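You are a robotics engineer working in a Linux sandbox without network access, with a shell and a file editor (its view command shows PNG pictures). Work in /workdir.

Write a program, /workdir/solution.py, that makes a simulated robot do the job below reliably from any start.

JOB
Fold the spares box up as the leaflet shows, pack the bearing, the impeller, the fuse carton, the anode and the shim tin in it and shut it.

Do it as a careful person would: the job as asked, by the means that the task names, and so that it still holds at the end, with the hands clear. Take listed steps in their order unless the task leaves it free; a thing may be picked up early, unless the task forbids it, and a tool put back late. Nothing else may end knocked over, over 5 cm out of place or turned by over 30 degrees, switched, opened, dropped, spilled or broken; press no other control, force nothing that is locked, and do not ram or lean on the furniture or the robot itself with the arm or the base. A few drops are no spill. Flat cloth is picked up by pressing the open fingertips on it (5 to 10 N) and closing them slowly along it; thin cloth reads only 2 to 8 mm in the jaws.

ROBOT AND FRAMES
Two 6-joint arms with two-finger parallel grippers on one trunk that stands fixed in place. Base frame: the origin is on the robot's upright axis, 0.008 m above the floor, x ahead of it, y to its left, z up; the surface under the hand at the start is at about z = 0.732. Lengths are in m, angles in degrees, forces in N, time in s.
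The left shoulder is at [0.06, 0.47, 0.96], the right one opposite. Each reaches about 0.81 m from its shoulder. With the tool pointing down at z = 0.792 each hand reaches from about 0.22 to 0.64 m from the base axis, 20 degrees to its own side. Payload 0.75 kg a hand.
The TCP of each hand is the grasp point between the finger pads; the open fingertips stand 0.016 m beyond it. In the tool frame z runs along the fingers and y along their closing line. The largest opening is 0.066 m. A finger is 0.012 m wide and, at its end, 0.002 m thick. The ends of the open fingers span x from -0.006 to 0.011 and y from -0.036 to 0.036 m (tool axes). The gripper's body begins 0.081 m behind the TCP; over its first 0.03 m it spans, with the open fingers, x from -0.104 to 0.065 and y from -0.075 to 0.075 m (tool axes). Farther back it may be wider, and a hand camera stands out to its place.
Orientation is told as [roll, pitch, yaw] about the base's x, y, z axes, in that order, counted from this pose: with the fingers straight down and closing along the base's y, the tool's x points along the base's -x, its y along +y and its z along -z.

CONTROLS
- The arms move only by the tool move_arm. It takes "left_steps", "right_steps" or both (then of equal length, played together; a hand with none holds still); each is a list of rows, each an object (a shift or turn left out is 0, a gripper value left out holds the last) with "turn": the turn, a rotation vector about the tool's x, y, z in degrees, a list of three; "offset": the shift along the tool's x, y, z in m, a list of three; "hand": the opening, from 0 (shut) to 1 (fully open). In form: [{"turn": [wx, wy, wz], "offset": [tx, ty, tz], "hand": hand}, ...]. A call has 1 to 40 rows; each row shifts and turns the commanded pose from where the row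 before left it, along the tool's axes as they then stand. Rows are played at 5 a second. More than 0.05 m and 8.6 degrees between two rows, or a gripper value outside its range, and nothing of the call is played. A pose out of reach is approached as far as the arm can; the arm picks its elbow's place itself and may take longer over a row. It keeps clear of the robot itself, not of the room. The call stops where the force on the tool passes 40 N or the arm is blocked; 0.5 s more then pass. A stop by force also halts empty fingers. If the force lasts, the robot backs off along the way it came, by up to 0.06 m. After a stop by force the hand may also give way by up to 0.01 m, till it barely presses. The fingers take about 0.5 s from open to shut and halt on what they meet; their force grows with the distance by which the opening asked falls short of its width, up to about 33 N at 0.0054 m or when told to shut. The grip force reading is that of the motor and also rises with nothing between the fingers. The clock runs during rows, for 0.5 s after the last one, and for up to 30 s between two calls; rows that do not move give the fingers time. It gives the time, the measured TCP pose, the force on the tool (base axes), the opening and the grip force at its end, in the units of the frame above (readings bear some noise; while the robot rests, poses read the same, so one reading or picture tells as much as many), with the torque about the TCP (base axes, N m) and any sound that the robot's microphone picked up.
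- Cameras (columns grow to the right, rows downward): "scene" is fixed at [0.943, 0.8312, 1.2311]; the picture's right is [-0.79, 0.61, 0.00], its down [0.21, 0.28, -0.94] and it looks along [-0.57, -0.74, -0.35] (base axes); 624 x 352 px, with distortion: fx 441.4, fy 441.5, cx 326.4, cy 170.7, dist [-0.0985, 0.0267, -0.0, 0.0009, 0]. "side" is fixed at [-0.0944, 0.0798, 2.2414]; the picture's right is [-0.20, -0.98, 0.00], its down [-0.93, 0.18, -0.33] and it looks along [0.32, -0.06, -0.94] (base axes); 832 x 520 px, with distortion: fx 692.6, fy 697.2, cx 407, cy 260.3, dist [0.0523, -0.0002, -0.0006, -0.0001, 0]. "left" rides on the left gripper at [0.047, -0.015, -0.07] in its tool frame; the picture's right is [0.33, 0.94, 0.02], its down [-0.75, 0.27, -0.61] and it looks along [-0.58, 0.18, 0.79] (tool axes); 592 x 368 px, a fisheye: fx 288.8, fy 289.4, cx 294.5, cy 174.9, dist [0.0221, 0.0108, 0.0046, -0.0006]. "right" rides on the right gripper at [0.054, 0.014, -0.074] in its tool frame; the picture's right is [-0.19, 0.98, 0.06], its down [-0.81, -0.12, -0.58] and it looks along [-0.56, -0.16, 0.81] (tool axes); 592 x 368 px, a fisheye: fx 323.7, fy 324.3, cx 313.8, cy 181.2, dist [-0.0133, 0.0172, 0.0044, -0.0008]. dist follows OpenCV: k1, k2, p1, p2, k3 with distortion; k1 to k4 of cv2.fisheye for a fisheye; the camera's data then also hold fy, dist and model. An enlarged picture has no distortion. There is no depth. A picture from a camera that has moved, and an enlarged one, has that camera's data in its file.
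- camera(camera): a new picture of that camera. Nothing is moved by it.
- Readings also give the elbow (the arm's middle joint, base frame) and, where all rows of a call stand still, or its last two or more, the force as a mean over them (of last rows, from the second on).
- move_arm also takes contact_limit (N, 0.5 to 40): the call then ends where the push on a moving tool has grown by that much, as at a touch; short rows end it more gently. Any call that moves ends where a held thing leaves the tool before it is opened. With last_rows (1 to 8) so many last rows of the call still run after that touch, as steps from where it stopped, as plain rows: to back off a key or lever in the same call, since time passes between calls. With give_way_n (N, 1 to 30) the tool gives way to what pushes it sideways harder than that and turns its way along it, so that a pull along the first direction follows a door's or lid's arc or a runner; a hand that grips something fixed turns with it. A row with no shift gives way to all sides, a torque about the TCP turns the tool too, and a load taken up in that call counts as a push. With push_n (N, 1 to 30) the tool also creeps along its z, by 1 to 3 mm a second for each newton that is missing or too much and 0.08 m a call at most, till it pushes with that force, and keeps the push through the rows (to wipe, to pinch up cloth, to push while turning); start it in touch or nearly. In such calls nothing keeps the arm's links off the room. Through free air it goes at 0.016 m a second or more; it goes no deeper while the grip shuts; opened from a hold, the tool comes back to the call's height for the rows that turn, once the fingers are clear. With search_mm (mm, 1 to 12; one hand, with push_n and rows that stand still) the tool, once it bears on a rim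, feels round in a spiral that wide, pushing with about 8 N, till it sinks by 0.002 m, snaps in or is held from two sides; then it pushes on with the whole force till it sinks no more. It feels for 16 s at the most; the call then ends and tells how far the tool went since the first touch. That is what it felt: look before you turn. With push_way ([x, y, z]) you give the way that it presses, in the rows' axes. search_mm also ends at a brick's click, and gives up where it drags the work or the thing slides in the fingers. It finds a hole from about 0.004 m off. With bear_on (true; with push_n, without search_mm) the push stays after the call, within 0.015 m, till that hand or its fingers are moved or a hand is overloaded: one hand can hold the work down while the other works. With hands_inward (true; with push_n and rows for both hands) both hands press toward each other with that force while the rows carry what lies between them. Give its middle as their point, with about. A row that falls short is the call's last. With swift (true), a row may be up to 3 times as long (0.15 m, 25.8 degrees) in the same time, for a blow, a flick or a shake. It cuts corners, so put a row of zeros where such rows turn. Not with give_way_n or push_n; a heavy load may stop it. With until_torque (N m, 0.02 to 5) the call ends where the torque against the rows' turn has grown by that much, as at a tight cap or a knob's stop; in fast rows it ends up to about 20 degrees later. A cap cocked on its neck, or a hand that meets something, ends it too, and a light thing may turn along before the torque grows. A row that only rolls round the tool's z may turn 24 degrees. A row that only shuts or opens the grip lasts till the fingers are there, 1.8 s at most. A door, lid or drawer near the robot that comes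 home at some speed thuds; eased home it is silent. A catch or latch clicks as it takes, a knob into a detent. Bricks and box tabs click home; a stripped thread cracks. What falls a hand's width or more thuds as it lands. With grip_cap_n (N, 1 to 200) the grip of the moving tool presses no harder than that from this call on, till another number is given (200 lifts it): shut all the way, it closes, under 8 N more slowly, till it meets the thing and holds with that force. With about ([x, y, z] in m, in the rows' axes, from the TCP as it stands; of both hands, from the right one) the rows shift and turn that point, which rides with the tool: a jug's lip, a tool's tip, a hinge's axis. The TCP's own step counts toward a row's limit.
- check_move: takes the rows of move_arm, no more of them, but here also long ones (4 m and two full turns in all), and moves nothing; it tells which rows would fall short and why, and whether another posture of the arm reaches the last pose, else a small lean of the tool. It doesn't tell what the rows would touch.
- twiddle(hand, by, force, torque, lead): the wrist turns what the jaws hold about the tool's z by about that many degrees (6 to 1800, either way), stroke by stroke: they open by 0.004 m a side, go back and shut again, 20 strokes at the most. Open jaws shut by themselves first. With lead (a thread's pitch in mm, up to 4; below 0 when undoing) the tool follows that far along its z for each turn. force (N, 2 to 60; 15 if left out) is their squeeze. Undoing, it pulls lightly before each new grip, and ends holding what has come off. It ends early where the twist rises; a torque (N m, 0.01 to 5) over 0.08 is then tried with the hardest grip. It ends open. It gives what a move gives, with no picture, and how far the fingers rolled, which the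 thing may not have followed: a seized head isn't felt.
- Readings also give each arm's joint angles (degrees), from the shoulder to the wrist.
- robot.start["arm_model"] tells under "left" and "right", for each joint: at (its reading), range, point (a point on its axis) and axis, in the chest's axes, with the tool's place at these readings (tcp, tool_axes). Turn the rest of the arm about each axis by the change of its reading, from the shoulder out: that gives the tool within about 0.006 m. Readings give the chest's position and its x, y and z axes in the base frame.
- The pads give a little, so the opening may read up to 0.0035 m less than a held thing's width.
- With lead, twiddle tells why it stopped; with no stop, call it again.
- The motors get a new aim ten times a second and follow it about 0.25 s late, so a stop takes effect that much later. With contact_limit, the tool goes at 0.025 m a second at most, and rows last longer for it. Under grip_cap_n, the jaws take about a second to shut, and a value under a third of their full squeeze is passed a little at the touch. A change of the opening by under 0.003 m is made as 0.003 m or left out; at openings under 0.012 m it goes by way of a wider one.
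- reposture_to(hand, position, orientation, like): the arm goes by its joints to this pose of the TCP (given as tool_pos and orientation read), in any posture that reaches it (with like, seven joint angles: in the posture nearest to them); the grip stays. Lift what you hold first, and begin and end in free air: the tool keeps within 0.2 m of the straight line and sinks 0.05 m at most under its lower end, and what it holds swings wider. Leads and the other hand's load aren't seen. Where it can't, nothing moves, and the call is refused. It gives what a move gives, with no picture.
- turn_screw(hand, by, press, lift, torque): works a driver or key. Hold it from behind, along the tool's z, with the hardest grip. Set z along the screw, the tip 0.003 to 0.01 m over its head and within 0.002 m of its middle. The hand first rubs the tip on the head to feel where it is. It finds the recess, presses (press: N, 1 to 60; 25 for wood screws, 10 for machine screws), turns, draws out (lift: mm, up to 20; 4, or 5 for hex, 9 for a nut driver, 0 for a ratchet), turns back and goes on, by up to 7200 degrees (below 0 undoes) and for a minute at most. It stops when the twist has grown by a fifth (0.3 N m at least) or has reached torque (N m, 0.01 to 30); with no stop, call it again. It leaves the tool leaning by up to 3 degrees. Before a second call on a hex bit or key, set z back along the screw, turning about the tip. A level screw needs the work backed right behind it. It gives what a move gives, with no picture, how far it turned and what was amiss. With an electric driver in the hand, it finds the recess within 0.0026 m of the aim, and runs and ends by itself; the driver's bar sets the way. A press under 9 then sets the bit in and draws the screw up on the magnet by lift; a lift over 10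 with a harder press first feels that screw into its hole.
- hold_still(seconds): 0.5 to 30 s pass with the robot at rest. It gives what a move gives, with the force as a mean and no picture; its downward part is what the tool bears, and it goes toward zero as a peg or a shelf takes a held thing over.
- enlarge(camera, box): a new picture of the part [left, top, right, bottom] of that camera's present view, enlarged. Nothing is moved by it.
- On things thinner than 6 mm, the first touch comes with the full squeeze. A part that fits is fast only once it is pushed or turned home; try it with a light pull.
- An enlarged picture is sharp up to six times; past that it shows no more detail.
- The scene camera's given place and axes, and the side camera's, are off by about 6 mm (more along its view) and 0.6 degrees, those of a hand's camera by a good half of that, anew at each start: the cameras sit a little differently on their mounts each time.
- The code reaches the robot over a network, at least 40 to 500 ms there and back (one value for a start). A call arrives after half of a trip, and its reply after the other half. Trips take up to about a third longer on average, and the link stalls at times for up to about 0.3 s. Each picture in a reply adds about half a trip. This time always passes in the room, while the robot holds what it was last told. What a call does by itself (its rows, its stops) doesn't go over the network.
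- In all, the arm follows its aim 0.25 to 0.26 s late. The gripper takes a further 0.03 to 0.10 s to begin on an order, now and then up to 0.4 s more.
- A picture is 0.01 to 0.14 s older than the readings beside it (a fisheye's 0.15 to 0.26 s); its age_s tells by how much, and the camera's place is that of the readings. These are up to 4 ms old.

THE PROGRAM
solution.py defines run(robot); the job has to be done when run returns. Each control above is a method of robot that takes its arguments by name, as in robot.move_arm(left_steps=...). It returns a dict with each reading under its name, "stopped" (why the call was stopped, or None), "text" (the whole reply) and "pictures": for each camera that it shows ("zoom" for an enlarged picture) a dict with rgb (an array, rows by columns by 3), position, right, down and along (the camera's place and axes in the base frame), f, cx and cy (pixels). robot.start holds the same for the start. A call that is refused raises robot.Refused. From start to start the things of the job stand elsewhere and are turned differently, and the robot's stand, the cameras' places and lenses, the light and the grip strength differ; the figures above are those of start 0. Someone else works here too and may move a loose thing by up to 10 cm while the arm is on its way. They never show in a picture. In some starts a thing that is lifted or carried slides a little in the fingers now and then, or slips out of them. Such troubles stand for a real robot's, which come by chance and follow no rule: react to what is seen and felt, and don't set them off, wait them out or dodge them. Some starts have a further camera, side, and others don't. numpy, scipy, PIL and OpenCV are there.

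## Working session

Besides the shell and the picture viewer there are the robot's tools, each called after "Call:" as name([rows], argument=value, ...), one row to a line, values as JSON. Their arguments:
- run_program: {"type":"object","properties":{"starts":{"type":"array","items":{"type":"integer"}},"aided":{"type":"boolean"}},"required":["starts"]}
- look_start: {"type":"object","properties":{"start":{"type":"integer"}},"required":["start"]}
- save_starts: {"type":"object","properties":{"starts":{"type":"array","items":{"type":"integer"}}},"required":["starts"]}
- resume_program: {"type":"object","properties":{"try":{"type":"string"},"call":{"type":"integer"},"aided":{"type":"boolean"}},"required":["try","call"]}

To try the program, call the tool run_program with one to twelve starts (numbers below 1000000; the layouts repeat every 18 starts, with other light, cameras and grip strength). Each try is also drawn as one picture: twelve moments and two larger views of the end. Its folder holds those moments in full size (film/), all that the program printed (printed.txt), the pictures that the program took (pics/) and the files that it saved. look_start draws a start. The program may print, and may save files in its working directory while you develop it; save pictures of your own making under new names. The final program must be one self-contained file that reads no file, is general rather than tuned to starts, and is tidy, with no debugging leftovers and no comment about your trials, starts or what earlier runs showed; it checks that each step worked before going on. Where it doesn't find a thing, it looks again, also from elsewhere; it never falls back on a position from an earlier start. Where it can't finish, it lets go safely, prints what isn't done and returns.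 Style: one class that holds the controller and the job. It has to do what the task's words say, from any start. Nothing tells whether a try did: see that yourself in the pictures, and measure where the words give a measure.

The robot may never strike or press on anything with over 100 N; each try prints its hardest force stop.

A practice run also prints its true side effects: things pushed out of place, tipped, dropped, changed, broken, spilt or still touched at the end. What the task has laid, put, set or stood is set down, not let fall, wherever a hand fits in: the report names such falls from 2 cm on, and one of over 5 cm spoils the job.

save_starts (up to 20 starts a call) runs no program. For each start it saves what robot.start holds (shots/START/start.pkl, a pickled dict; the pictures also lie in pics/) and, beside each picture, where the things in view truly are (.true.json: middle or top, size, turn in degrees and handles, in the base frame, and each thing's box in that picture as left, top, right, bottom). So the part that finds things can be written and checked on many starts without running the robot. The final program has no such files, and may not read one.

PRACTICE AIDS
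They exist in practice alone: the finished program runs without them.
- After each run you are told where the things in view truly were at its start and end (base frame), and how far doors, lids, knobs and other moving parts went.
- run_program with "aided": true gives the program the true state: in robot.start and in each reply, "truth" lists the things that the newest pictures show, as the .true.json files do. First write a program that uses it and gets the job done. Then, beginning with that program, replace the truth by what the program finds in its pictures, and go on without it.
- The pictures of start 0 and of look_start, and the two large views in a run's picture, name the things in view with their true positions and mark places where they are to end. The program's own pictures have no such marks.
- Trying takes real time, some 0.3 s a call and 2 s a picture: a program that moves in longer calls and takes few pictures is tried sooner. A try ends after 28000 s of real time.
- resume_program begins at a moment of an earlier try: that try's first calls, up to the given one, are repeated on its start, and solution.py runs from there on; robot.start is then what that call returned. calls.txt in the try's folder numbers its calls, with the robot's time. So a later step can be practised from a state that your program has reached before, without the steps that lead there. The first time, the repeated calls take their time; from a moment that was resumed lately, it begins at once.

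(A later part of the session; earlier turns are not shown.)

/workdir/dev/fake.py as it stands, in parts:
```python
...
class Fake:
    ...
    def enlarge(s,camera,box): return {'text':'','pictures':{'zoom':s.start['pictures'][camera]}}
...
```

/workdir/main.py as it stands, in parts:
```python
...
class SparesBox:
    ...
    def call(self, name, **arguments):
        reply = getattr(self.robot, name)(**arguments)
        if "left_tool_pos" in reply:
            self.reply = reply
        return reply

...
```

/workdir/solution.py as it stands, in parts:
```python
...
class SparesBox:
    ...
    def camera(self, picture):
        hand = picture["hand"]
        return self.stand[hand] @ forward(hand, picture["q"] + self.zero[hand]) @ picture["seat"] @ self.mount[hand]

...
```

View /tmp/m.png

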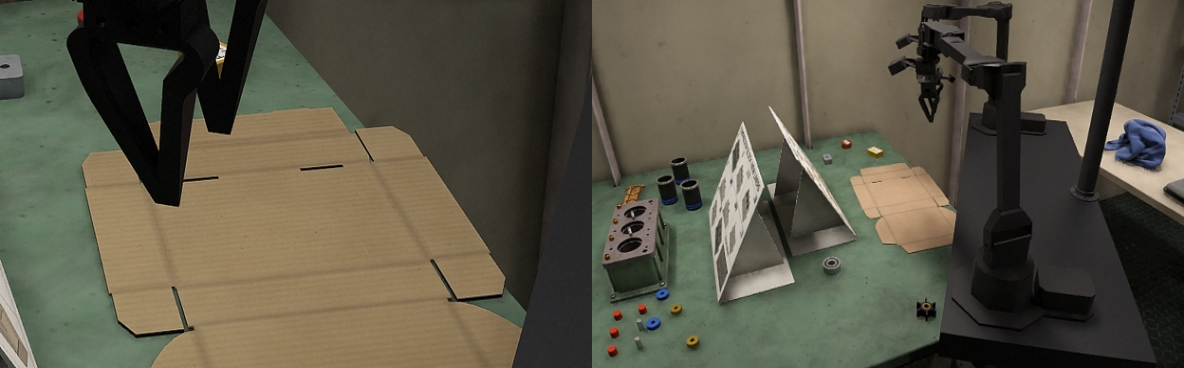

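```bash
cd /workdir && cat > dev/pc <<'E'
#!/usr/bin/env python3
"""pc RUNDIR call... : montage of the pictures taken at these calls"""
import cv2,numpy as np,glob,sys,os
d=glob.glob('/workdir/runs/'+sys.argv[1])[0]
calls=[int(l.split()[0]) for l in open(d+'/calls.txt') if l.split()[-1] in('camera','enlarge')]
fs=sorted((f for f in glob.glob(d+'/pics/*.png') if not os.path.basename(f).startswith('000')),key=lambda f:int(os.path.basename(f).split('_')[0]))
print(len(calls),len(fs))
m=dict(zip(calls,fs)); ims=[cv2.resize(cv2.imread(m[int(c)]),(592,368)) for c in sys.argv[2:]]; print([os.path.basename(m[int(c)]) for c in sys.argv[2:]])
ims+=[ims[0]*0]*(len(ims)%2)
cv2.imwrite('/tmp/m.png',np.vstack([np.hstack(ims[k:k+2]) for k in range(0,len(ims),2)]))
E
chmod +x dev/pc; dev/pc 073_start104 537 539 547 549
```

```text
265 265
['592_right.png', '594_right.png', '602_right.png', '604_right.png']
```

View /tmp/m.png

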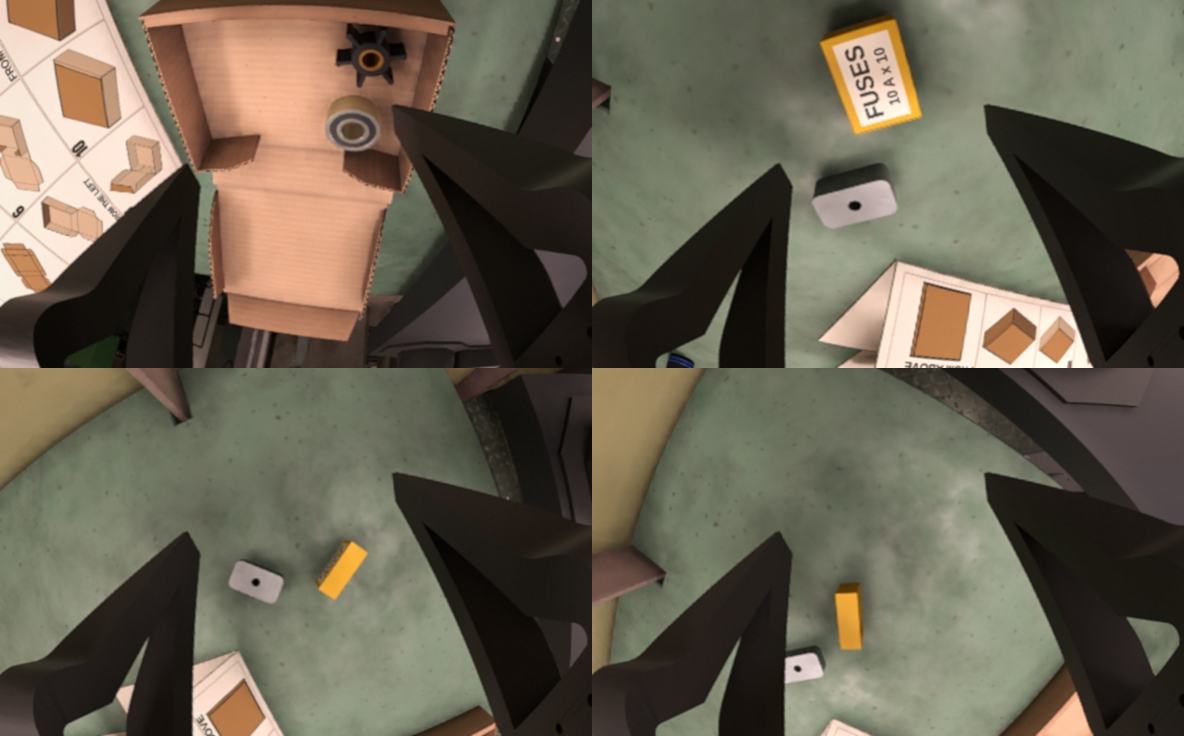

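```bash
cd /workdir && cat > dev/peek.py <<'E'
import numpy as np, cv2
def run(robot):
    r=robot.start; ims=[]
    for h in ('left','right'): print(h,r[h+'_tool_pos'],r[h+'_orientation'],r[h+'_opening'],r[h+'_grip_force'],r[h+'_force'])
    h='left' if r['left_tool_pos'][2]<r['right_tool_pos'][2] else 'right'
    q=robot.camera(camera=h); ims.append(q['pictures'][h]['rgb'])
    for t in q.get('truth') or []:
        if not t['name'].startswith(('spares box','leaflet')): print(t['name'],t['centre'],t['yaw'],t['tilt'])
    c=robot.camera(camera='scene')['pictures']['scene']
    P=np.array([c['right'],c['down'],c['along']])@(np.array(r[h+'_tool_pos'])-np.array(c['position'])); u,v=c['cx']+c['f']*P[0]/P[2],c['cy']+c['f']*P[1]/P[2]; H,W=c['rgb'].shape[:2]; a=.11/P[2]*c['f']
    ims.append(robot.enlarge(camera='scene',box=[int(max(0,u-a)),int(max(0,v-a*H/W)),int(min(W,u+a)),int(min(H,v+a*H/W))])['pictures']['zoom']['rgb'])
    cv2.imwrite('sheet.png',np.hstack([cv2.resize(i,(592,368)) for i in ims])[...,::-1])
E
cp dev/peek.py solution.py; grep -n -A14 "def grip" src/b_motion.py
```

```text
126:    def grip(self, hand, opening, force=200):
127-        self.play(hand, [self.aim[hand]], opening, grip_cap_n=force)
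128-        return self.opening(hand)
129-
130-    def give(self, hand):
131-        """Degrees by which the shoulder yields to a newton under the fingertips."""
132-        return norm((forward(hand, self.aim[hand])[:3, 3] - SHOULDER[hand])[:2]) / SHOULDER_STIFFNESS
133-
134-    def deflection(self, hand):
135-        """How far each joint is from where it would rest in free air."""
136-        return joints(hand, self.read_pose(hand)) - self.sent[hand] - lag(hand, self.aim[hand], self.way[hand])
137-
138-    def set_press(self, hand, force):
139-        """Press down by the shoulder alone from the next move on; a lower Cartesian aim would drag the card."""
140-        self.trim[hand] = force * self.give(hand) + .3 if force else 0
```

Call:
resume_program(try="073_start104", call=542, aided=true)

```text
start 104: the program ran to its end; ended at 1623 s after 3 calls; force stops 0; side effects: sb fuses is still touched; picture: runs/074_start104/film.png
truly, at the start (base frame, m): spares box middle [0.351, -0.215, 0.743], turned 31.0 degrees; bearing middle [0.356, 0.142, 0.752], turned 124.0 degrees; spares box inside top [0.35, -0.213, 0.745], turned 31.0 degrees; impeller middle [0.533, -0.561, 0.752], turned 11.0 degrees; fuse carton middle [0.428, -0.506, 0.752], turned -129.0 degrees; anode middle [0.505, -0.468, 0.751], turned -39.0 degrees; shim tin middle [0.299, 0.193, 0.752], turned -72.0 degrees; spares box lid middle [0.245, -0.037, 0.743], turned to -0.0 degrees (shut 90.0, open 0.0); spares box right lid wing middle [0.339, 0.023, 0.743], turned to 0.0 degrees (shut 90.0, open 0.0); spares box back wall middle [0.297, -0.123, 0.743], turned to -0.0 degrees (shut 90.0, open 0.0); spares box lid flap middle [0.196, 0.046, 0.743], turned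 to 0.0 degrees (shut 90.0, open 0.0); spares box right back ear middle [0.401, -0.062, 0.743], turned to 0.0 degrees (shut 90.0, open 0.0); spares box left front ear middle [0.302, -0.369, 0.743], turned to -0.0 degrees (shut 90.0, open 0.0); spares box left lid wing middle [0.148, -0.091, 0.743], turned to 0.0 degrees (shut 90.0, open 0.0); spares box inner wall middle [0.433, -0.354, 0.743], turned to -0.0 degrees (shut 90.0, open 0.0); spares box wall top middle [0.419, -0.33, 0.743], turned to -0.0 degrees (shut 90.0, open 0.0)
truly, at the end (base frame, m): spares box middle [0.366, -0.118, 0.743], turned 1.0 degrees; bearing middle [0.319, -0.083, 0.755], turned 83.0 degrees; spares box inside top [0.366, -0.116, 0.745], turned 1.0 degrees; impeller middle [0.313, -0.153, 0.755], turned 15.0 degrees; fuse carton middle [0.414, -0.451, 0.763], turned -140.0 degrees; anode middle [0.505, -0.468, 0.751], turned -39.0 degrees; shim tin middle [0.299, 0.31, 0.752], turned -174.0 degrees; spares box front wall middle [0.368, -0.2, 0.768], turned to 89.4 degrees (shut 90.0, open 0.0); spares box lid flap middle [0.362, 0.14, 0.868], turned to 50.0 degrees (shut 90.0, open 0.0); spares box wall top middle [0.368, -0.196, 0.793], turned to 85.7 degrees (shut 90.0, open 0.0); spares box inner wall middle [0.367, -0.192, 0.769], turned to 93.5 degrees (shut 90.0, open 0.0); spares box left front ear middle [0.3, -0.197, 0.769], turned to 89.6 degrees (shut 90.0, open 0.0); leaflet middle [0.626, -0.179, 0.875], turned -84.0 degrees; spares box right side middle [0.462, -0.116, 0.768], turned to 90.8 degrees (shut 90.0, open 0.0); spares box left lid wing middle [0.275, 0.063, 0.826], turned to 101.5 degrees (shut 90.0, open 0.0); spares box lid middle [0.363, 0.071, 0.809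], turned to -0.6 degrees (shut 90.0, open 0.0)
truly, parts that move: spares box lid turns from 90 (shut) to 0 (open) degrees: -0 at the start, -1.8 to 12.2 on the way, -0.6 at the end; spares box right lid wing turns from 90 (shut) to 0 (open) degrees: 0 at the start, 0 to 172 on the way, 95.7 at the end; spares box back wall turns from 90 (shut) to 0 (open) degrees: -0 at the start, -0 to 41.9 on the way, 31.5 at the end; spares box lid flap turns from 90 (shut) to 0 (open) degrees: 0 at the start, -18.7 to 54.2 on the way, 50 at the end; spares box right back ear turns from 90 (shut) to 0 (open) degrees: 0 at the start, -5.5 to 172 on the way, 101 at the end; spares box left front ear turns from 90 (shut) to 0 (open) degrees: -0 at the start, -63.4 to 172 on the way, 89.6 at the end; spares box left lid wing turns from 90 (shut) to 0 (open) degrees: 0 at the start, 0 to 172 on the way, 101.5 at the end; spares box inner wall turns from 90 (shut) to 0 (open) degrees: -0 at the start, -0.9 to 109.9 on the way, 93.5 at the end
left [0.3011, 0.4047, 1.0274] [-0.3, 0.3, -1.0] 0.0659 0.1 [10.0, -3.6, 2.6]
right [0.4349, -0.5043, 0.7633] [-0.9, -1.4, 53.2] 0.0656 0.1 [-8.3, 0.2, 7.4]
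bearing [0.319, -0.083, 0.755] 83.0 0
impeller [0.313, -0.153, 0.755] 15.0 0
fuse carton [0.414, -0.452, 0.763] -140.0 64
anode [0.505, -0.468, 0.751] -39.0 0
shim tin [0.299, 0.31, 0.752] -174.0 0
```

View /workdir/runs/074_start104/sheet.png

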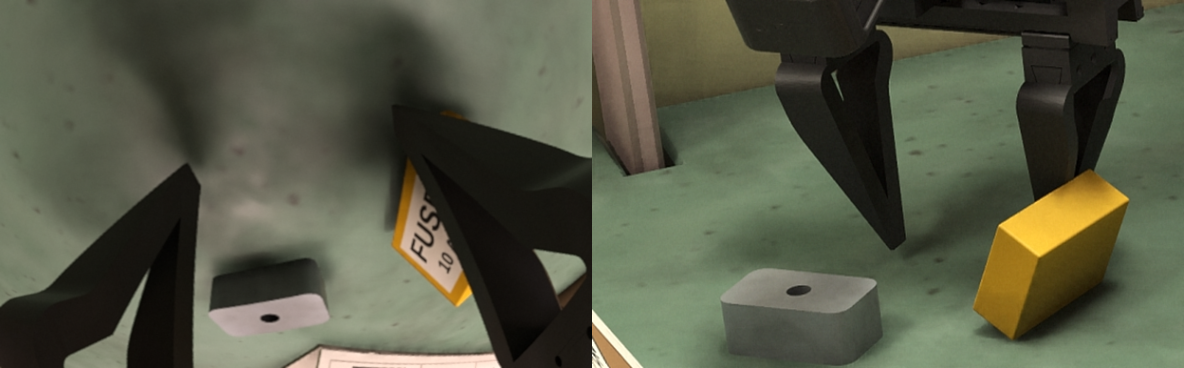

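Call:
resume_program(try="073_start104", call=540, aided=true)

```text
start 104: the program ran to its end; ended at 1621 s after 3 calls; force stops 0; side effects: none; picture: runs/075_start104/film.png
truly, at the start (base frame, m): spares box middle [0.351, -0.215, 0.743], turned 31.0 degrees; bearing middle [0.356, 0.142, 0.752], turned 124.0 degrees; spares box inside top [0.35, -0.213, 0.745], turned 31.0 degrees; impeller middle [0.533, -0.561, 0.752], turned 11.0 degrees; fuse carton middle [0.428, -0.506, 0.752], turned -129.0 degrees; anode middle [0.505, -0.468, 0.751], turned -39.0 degrees; shim tin middle [0.299, 0.193, 0.752], turned -72.0 degrees; spares box lid middle [0.245, -0.037, 0.743], turned to -0.0 degrees (shut 90.0, open 0.0); spares box right lid wing middle [0.339, 0.023, 0.743], turned to 0.0 degrees (shut 90.0, open 0.0); spares box back wall middle [0.297, -0.123, 0.743], turned to -0.0 degrees (shut 90.0, open 0.0); spares box lid flap middle [0.196, 0.046, 0.743], turned to 0.0 degrees (shut 90.0, open 0.0); spares box right back ear middle [0.401, -0.062, 0.743], turned to 0.0 degrees (shut 90.0, open 0.0); spares box left front ear middle [0.302, -0.369, 0.743], turned to -0.0 degrees (shut 90.0, open 0.0); spares box left lid wing middle [0.148, -0.091, 0.743], turned to 0.0 degrees (shut 90.0, open 0.0); spares box inner wall middle [0.433, -0.354, 0.743], turned to -0.0 degrees (shut 90.0, open 0.0); spares box wall top middle [0.419, -0.33, 0.743], turned to -0.0 degrees (shut 90.0, open 0.0)
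truly, at the end (base frame, m): spares box middle [0.366, -0.118, 0.743], turned 1.0 degrees; bearing middle [0.319, -0.083, 0.755], turned 83.0 degrees; spares box inside top [0.366, -0.116, 0.745], turned 1.0 degrees; impeller middle [0.313, -0.153, 0.755], turned 15.0 degrees; fuse carton middle [0.408, -0.451, 0.752], turned -132.0 degrees; anode middle [0.505, -0.468, 0.751], turned -39.0 degrees; shim tin middle [0.299, 0.31, 0.752], turned -174.0 degrees; spares box front wall middle [0.368, -0.2, 0.768], turned to 89.4 degrees (shut 90.0, open 0.0); spares box wall top middle [0.368, -0.196, 0.793], turned to 85.7 degrees (shut 90.0, open 0.0); spares box lid flap middle [0.362, 0.14, 0.868], turned to 50.0 degrees (shut 90.0, open 0.0); spares box inner wall middle [0.367, -0.192, 0.769], turned to 93.5 degrees (shut 90.0, open 0.0); spares box left front ear middle [0.3, -0.197, 0.769], turned to 89.6 degrees (shut 90.0, open 0.0); leaflet middle [0.626, -0.179, 0.875], turned -84.0 degrees; spares box right side middle [0.462, -0.116, 0.768], turned to 90.8 degrees (shut 90.0, open 0.0); spares box left lid wing middle [0.275, 0.063, 0.826], turned to 101.5 degrees (shut 90.0, open 0.0); spares box lid middle [0.363, 0.071, 0.809], turned to -0.6 degrees (shut 90.0, open 0.0)
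truly, parts that move: spares box lid turns from 90 (shut) to 0 (open) degrees: -0 at the start, -1.8 to 12.2 on the way, -0.6 at the end; spares box right lid wing turns from 90 (shut) to 0 (open) degrees: 0 at the start, 0 to 172 on the way, 95.7 at the end; spares box back wall turns from 90 (shut) to 0 (open) degrees: -0 at the start, -0 to 41.9 on the way, 31.5 at the end; spares box lid flap turns from 90 (shut) to 0 (open) degrees: 0 at the start, -18.7 to 54.2 on the way, 50 at the end; spares box right back ear turns from 90 (shut) to 0 (open) degrees: 0 at the start, -5.5 to 172 on the way, 101 at the end; spares box left front ear turns from 90 (shut) to 0 (open) degrees: -0 at the start, -63.4 to 172 on the way, 89.6 at the end; spares box left lid wing turns from 90 (shut) to 0 (open) degrees: 0 at the start, 0 to 172 on the way, 101.5 at the end; spares box inner wall turns from 90 (shut) to 0 (open) degrees: -0 at the start, -0.9 to 109.9 on the way, 93.5 at the end
left [0.3012, 0.4047, 1.0274] [-0.3, 0.3, -1.0] 0.0659 0.1 [10.0, -3.6, 2.6]
right [0.4261, -0.503, 0.792] [-0.8, -1.3, 53.1] 0.0659 0.1 [2.6, -0.6, 6.0]
bearing [0.319, -0.083, 0.755] 83.0 0
impeller [0.313, -0.153, 0.755] 15.0 0
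fuse carton [0.408, -0.451, 0.752] -132.0 0
anode [0.505, -0.468, 0.751] -39.0 0
shim tin [0.299, 0.31, 0.752] -174.0 0
```

```bash
cd /workdir && sed -n 440,530p runs/073_start105/calls.txt | awk '{printf "%s%s ",$1,($4=="camera"?"C":($4=="move_arm"?"":"R"))}'
```

```text
440 441 442 443 444 445C 446 447C 448 449C 450 451 452C 453 454 455 456 457 458 459 460 461 462 463C 464 465C 466 467C 468 469C 470 471 472 473 474 475 476 477 478 479R 480 481C 482 483C 484 485C 486 487 488C 489 490 491 492 493 494 495 496 497 498 499 500C 501 502C 503 504C 505 506 507C 508 509 510 511 512 513 514 515 516 517 518 519C 520 521C 522 523C 524 525 526 527 528 529C 530 
```

```bash
cd /workdir && dev/pc 073_start105 485 488 500 504
```

```text
128 128
['537_right.png', '540_left.png', '553_left.png', '557_left.png']
```

View /tmp/m.png

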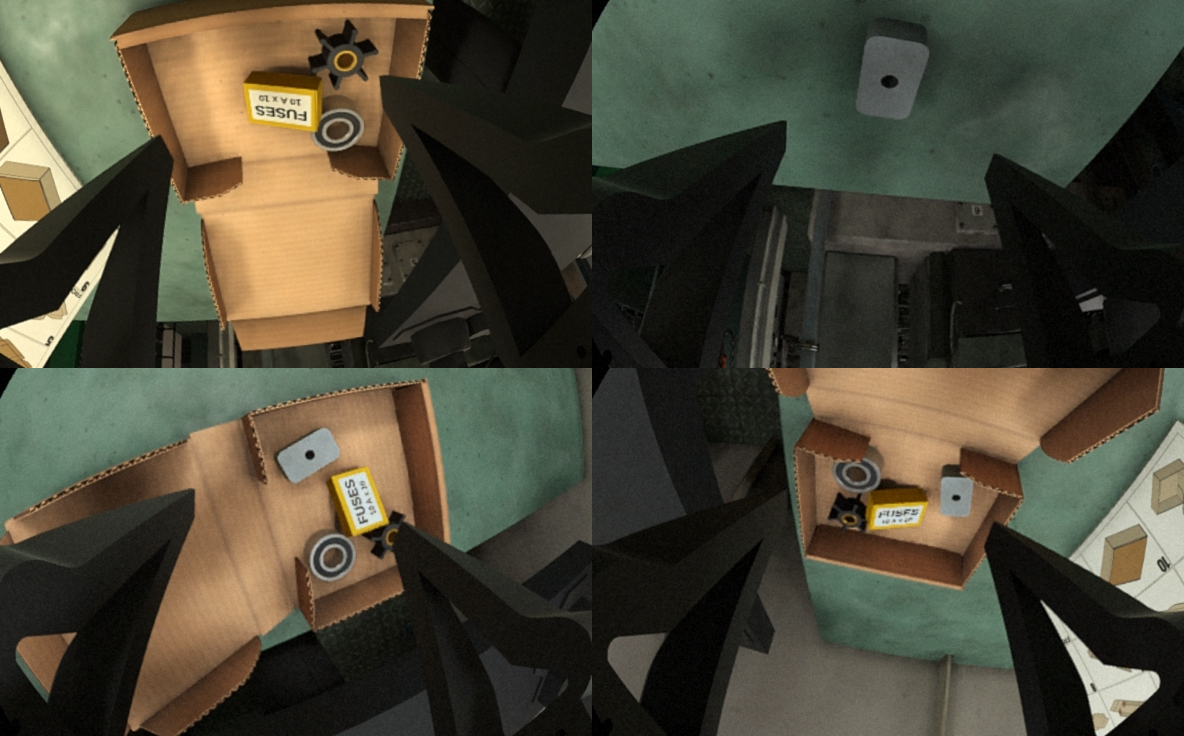

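View /workdir/runs/075_start104/sheet.png

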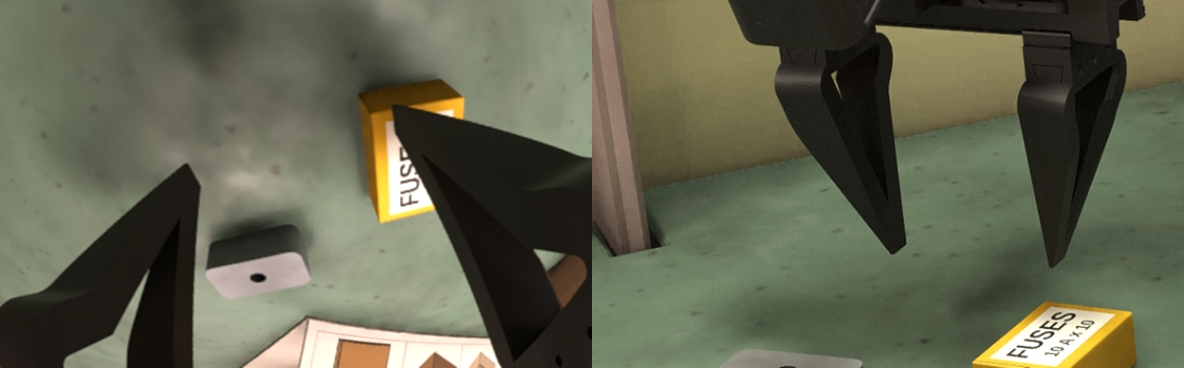

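```bash
cd /workdir && grep -n -i "stop" runs/073_start100/calls.txt runs/073_start111/calls.txt | cut -c1-160; sed -n 68,106p src/c_see.py; sed -n 192,240p src/c_see.py; head -30 runs/073_start111/calls.txt | awk '{printf "%s%s ",$1,($4=="camera"?"C":($4=="move_arm"?"":"R"))}'
```

```text
    def from_above(self, picture, image, points):
        return sample(picture, image, apply(inv(self.camera(picture)), points))

    def search(self, evidence, template, angles, cell):
        """Where a template, drawn for each angle, best matches a map of the top."""
        xs, ys = np.arange(-250, 1200, cell), np.arange(-800, 800, cell)
        seen = evidence(np.stack(np.broadcast_arrays(xs, ys[:, None], self.box[2, 3]), -1)).astype("f4")
        half = 390 // cell
        offsets = cell * np.arange(-half, half + 1)
        drawn = template(np.stack(np.broadcast_arrays(offsets, offsets[:, None], 0), -1)).astype("f4")
        matches = []
        for angle in angles:
            turned = cv2.warpAffine(drawn, cv2.getRotationMatrix2D((half, half), -angle, 1), drawn.shape)
            score = cv2.matchTemplate(seen, turned, cv2.TM_CCORR) / np.abs(drawn).sum()
            row, column = np.unravel_index(score.argmax(), score.shape)
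            matches.append((score.max(), at(xs[column + half], ys[row + half], self.box[2, 3]) @ rz(angle)))
        return max(matches, key=lambda match: match[0])

    def search_blank(self, pictures):
        def evidence(points):
            return np.clip(sum(self.from_above(p, p["card"] * 1. - p["top"], points) for p in pictures), -1, 1)

        def template(points):
            distance = box_distance(points, {})
            return 2. * (distance < 0) - (distance < 40)

        return self.search(evidence, template, range(-60, 61, 3), 5)[1]

    def locate_camera(self, picture, blanks):
        """Fit the camera's pose over the flat blank, which lies near one of these places; tells whether the outline matched."""
        spread = np.array([20, 20, 20, 4, 4, 4])
        fits = [(guess, *fit_outline([picture], lambda v: ([inv(guess @ from_vector(v))], {}), spread))
                for guess in inv(np.reshape(blanks, (-1, 4, 4))) @ self.camera(picture)]
        guess, x, slopes, misses = max(fits, key=lambda fit: np.sum(np.abs(fit[3]) < 1))
        doubt = 2 * inv(slopes.T @ slopes + np.diag(.1 / spread ** 2)) + np.diag([.4, .4, .4, .15, .15, .15]) ** 2
        picture.update(over_blank=guess @ from_vector(x), weight=np.linalg.cholesky(inv(doubt)).T)
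        return len(misses) > 80 and np.mean(np.abs(misses) < 1) > .85

    def fingertips(self, pictures):
    def survey(self):
        """Find the blank and the leaflet, and calibrate both arms on the blank's outline."""
        self.box, self.leaflet, self.table = at(z=732), None, None
        for hand in HANDS:
            self.anchor(hand, joints(hand, HOME[hand]))
        pictures, blanks = [], []
        views = np.array([(420, 330, 0), (400, 110, -10), (260, 80, 0), (280, 330, -25)], float)
        if self.lenses:  # a further attempt looks from elsewhere
            views += self.random.uniform((-30, -110, -25), (0, -40, 10), (4, 3))
        for hand, g in ((LEFT, 1), (RIGHT, -1)):
            own = []
            for x, y, heading in views:
                self.travel(hand, inv(self.box) @ tool(x, g * y, 1000, 0, g * 8, g * heading))
                own.append(self.snap(hand))
            self.learn_colours(own)
            blanks += list(self.search_blank([self.label(picture) for picture in own]) @ at(0, [-45, 45, 0]))
            pictures += own
            self.lenses[hand] = own[0]
        located = [picture for picture in pictures if self.locate_camera(picture, blanks)]
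        require(len({picture["hand"] for picture in located}) == 2, "the blank is not to be seen")
        self.box = blanks[-1]
        self.calibrate(located)
        self.find_furniture(pictures)
        for hand in HANDS:
            for pose in self.calibration_poses(hand, [p for p in pictures if p["hand"] == hand], 9):
                self.travel(hand, pose)
                pictures.append(self.label(self.snap(hand)))
                if self.locate_camera(pictures[-1], self.box):
                    located.append(pictures[-1])
            self.park(hand)
            self.calibrate(located)
        located = [picture for picture in pictures if self.locate_camera(picture, self.box)]
        tips = [self.fingertips([picture for picture in pictures if picture["hand"] == hand]) for hand in HANDS]
        require(len(located) > 9 and self.calibrate(located, tips) < 1.5, "the blank's outline does not match")
        self.find_furniture(pictures)
        self.seek(SPARES, self.box, pictures[:8])


1R 2R 3 4C 5 6C 7 8C 9 10C 11 12C 13 14C 15 16C 17 18C 19R 20R 21 22C 23 24C 25 26C 27 28C 29 30C 
```

```bash
cd /workdir && grep -n "SPARES\|SPARE_HEIGHT\|FACES\|self.spares" src/*.py | cut -c1-170; cat dev/ed.py; sed -n 1,30p src/b_motion.py
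```

```text
src/a_strokes.py:235:SPARES = {"bearing": (47, 47, 20, 25), "impeller": (52, 52, 60, 10), "fuse carton": (56, 38, 180, 5),
src/a_strokes.py:237:SPARE_HEIGHT = 20
src/a_strokes.py:243:FACES = {"bearing": [(r, r, r, 0, tint) for r, tint in ((23.5, STEEL), (19.5, RUBBER), (13.5, STEEL), (10, RUBBER))],
src/a_strokes.py:261:    for depth, (length, width, radius, direction, tint) in product(np.linspace(1, 0, 6), FACES[name]):
src/b_motion.py:16:        self.box, self.leaflet, self.table, self.spares = None, None, None, {}
src/b_motion.py:182:        for place in [*self.spares.values(), *(self.box @ slot for slot in self.packed.values() if off_box)]:
src/c_see.py:227:        self.seek(SPARES, self.box, pictures[:8])
src/d_look.py:105:            points = apply(place, np.stack(np.broadcast_arrays(offsets, offsets[:, None], SPARE_HEIGHT), -1))
src/d_look.py:113:            foot = eye * SPARE_HEIGHT / eye[2]
src/d_look.py:123:            self.spares[name] = matches[np.argmax(scores)][1]
src/d_look.py:128:        unseen = apply(self.leaflet, list(product(range(-330, 200, 45), range(-540, 560, 45), [SPARE_HEIGHT])))
src/e_job.py:6:            points = np.reshape([place[:3, 3] for place in self.spares.values()], (-1, 3))
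src/e_job.py:65:        others = [norm(places - place[:3, 3]) - 15 for other, place in self.spares.items() if other != name]
src/e_job.py:67:        reach = norm((places - SHOULDER[LEFT if (inv(self.box) @ self.spares[name])[1, 3] > 0 else RIGHT])[:, :2])
src/e_job.py:78:                spares, self.spares = self.spares, {}
src/e_job.py:80:                self.spares, goal = spares, self.box if goal is None else goal
src/e_job.py:360:        (length, width, period, _), place = SPARES[name], self.spares.pop(name)
src/e_job.py:377:        self.spares[name] = place
src/e_job.py:382:        period, place = SPARES[name][2], self.box
src/e_job.py:384:            require(name in self.spares or self.seek([name], place), f"the {name} is not to be seen")
src/e_job.py:388:            place = self.spares.pop(name)
src/e_job.py:390:            for other, known in self.spares.items():
src/e_job.py:394:                shift = inv(place) @ self.spares[name]
src/e_job.py:408:        del self.spares[name]
src/e_job.py:410:            width = self.grip(hand, 0, SPARES[name][3])
src/e_job.py:424:        self.spares[name] = at(*(self.box @ end @ at(z=7))[:2, 3], self.box[2, 3])
src/e_job.py:433:        if not self.spot(self.look(hand), name, self.spares[name]):
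src/e_job.py:435:        place = inv(self.box) @ self.spares[name]
src/e_job.py:438:        del self.spares[name]
src/e_job.py:512:                *[("pack the " + name, [], self.pack, name) for name in SPARES],
"""tiny editing helpers"""
import re
def sub(f,a,b):
    f='/workdir/src/'+f+'.py'; s=open(f).read(); assert s.count(a)==1,(s.count(a),a); open(f,'w').write(s.replace(a,b))
def meth(f,name,new):
    """replace a method (or top-level function) by name"""
    f='/workdir/src/'+f+'.py'; s=open(f).read(); m=re.search(r'^( *)def '+name+r'\(.*?(?=^ {0,4}(?:def |@|class |# ---|[A-Z_]+ = )|\Z)' if '    def '+name+'(' in s else r'^()def '+name+r'\(.*?(?=^\S|\Z)',s,re.S|re.M)
    open(f,'w').write(s[:m.start()]+(new.strip('\n')+('\n\n' if m.group(1) else '\n\n\n') if new else '')+s[m.end():])
class SparesBox:
    """The controller and the job. A step that goes wrong raises RuntimeError."""

    def __init__(self, robot):
        self.robot, self.reply = robot, robot.start
        self.aim, self.sent = {}, {}  # joint angles meant, and joint angles commanded for them
        self.way = {hand: np.zeros(6) for hand in HANDS}  # the way each joint moved last
        self.trim = {hand: 0 for hand in HANDS}  # extra shoulder command of a pressing hand
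        self.adrift = set(HANDS)  # hands whose commanded pose is known only roughly
        self.zero = {hand: np.zeros(6) for hand in HANDS}  # true joint angles less their readings
        self.mount = {hand: np.eye(4) for hand in HANDS}  # true place of each camera in its given one
        self.stand = {hand: np.eye(4) for hand in HANDS}  # takes each arm from its given place to its true one
        self.lenses, self.colours = {}, {}  # a sample picture of each camera, and the tints it sees
        self.random = np.random.default_rng(0)
        self.busy = None  # a hand that has to stay where it is, though it neither grips nor presses
        self.box, self.leaflet, self.table, self.spares = None, None, None, {}
        self.packed, self.load = {}, None  # places of spares in the box's frame, and the spare in the jaws
        self.angles, self.loose = dict.fromkeys(PANELS, 0.), []  # fold angles, and the panels that the step may move
        self.outcomes = [{}]  # changes of the angles that the arms have to allow for

    # ------------------------------------------------------------ moving

    def call(self, name, **arguments):
        reply = getattr(self.robot, name)(**arguments)
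        if "left_tool_pos" in reply:
            self.reply = reply
        return reply

    def opening(self, hand):
        return 1000 * self.reply[hand + "_opening"]
```

```bash
cd /workdir && sed -n 3,27p src/c_see.py; sed -n 180,185p src/b_motion.py; grep -n -A10 "def rise" src/b_motion.py; grep -n -A32 "def travel" src/b_motion.py
```

```text
    def snap(self, hand):
        """A picture of the hand's camera, with what is needed to place it."""
        picture = dict(self.call("camera", camera=hand)["pictures"][hand])
        u, _, v = np.linalg.svd(np.column_stack([picture["right"], picture["down"], picture["along"]]))
        given = at(*1000 * np.array(picture["position"]))
        given[:3, :3] = u @ v
        pose = self.read_pose(hand)
        picture.update(hand=hand, q=joints(hand, pose), opening=self.opening(hand), seat=inv(pose) @ given)
        return picture

    def camera(self, picture):
        hand = picture["hand"]
        return self.stand[hand] @ forward(hand, picture["q"] + self.zero[hand]) @ picture["seat"] @ self.mount[hand]

    def fingers(self, picture):
        """Mask of the hand's own fingers."""
        mask = np.zeros(picture["rgb"].shape[:2], "u1")
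        for g in SIDES:
            corners = (FINGER_HULL + [0, picture["opening"] / 2, 0]) * [1, g, 1]
            corners = np.linspace(corners[:, None], corners[None], 5).reshape(-1, 3)
            pixels = project(picture, apply(inv(picture["seat"] @ self.mount[picture["hand"]]), corners))
            cv2.fillConvexPoly(mask, cv2.convexHull(pixels.round().astype("i4")), 1)
        return grow(mask, 7)

    @staticmethod
        if self.leaflet is not None:
            gaps.append(self.scene_distance(centres))
        for place in [*self.spares.values(), *(self.box @ slot for slot in self.packed.values() if off_box)]:
            gaps.append(np.maximum(norm(centres[..., :2] - place[:2, 3]) - 28, height - 21))
        for changes in self.outcomes if off_box else ():
            gaps.append(box_distance(apply(inv(self.box), centres), {**self.angles, **changes}, PIECES[1:]))
152:    def rise(self, hand, height, opening=None):
153-        self.set_press(hand, 0)
154-        pose = self.aimed(hand)
155-        if pose[2, 3] < height - 8:
156-            self.go(hand, at(z=height - pose[2, 3]) @ pose, opening, step=20)
157-
158-    # ------------------------------------------------------------ planning
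159-
160-    def joint_room(self, hand, q):
161-        read = q - self.zero[hand]
162-        return np.minimum(3 * np.minimum(read - JOINT_LOW, JOINT_HIGH - read).min(-1), read[..., 2] - JOINT_LOW[2])
217:    def travel(self, hand, pose, opening=JAWS):
218-        """Go to a pose of the box frame by the shortest route through free air; an opening of None keeps the grip."""
219-        self.set_press(hand, 0)
220-        start, end = self.box @ self.aimed(hand), self.box @ pose
221-        routes = []
222-        for lift in (0, 25, 55, 95, 145, 200):
223-            high_start, high_end = (at(z=max(start[2, 3], end[2, 3]) + lift - each[2, 3]) @ each for each in (start, end))
224-            for via in ([high_start], [high_end], [high_start, high_end], [high_start, HOME[hand], high_end]):
225-                stops = self.postures(hand, np.array([start, *via, end]))
226-                path = np.vstack([np.linspace(a, b, 1 + int(np.ceil(norm((b - a) * [2, 2, 1.5, 1, 1, 1]) / 7)))[1:]
227-                                  for a, b in zip(stops, stops[1:])] + [stops[-1:]])
228-                margin = self.room(hand, path, max(opening or 0, self.opening(hand)), alone=False, off_box=True,
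229-                                   loaded=opening is None)
230-                margin = np.minimum(margin, forward(hand, path)[:, 2, 3] - self.box[2, 3] - 15)
231-                routes.append((len(path) + (np.maximum(22 - margin, 0) ** 2).sum() / 10, path))
232-        if hand in self.adrift or np.abs(self.deflection(hand) / [.5, 1.3, .9, 1, 1, 1]).max() > 1:
233-            with suppress(self.robot.Refused):
234-                self.anchor(hand, self.sent[hand])
235-        self.play(hand, min(routes, key=lambda route: route[0])[1], opening)
236-
237-    def park(self, hand):
238-        if norm(forward(hand, self.aim[hand])[:3, 3] - HOME[hand][:3, 3]) > 30:
239-            self.travel(hand, inv(self.box) @ HOME[hand])
240-
```

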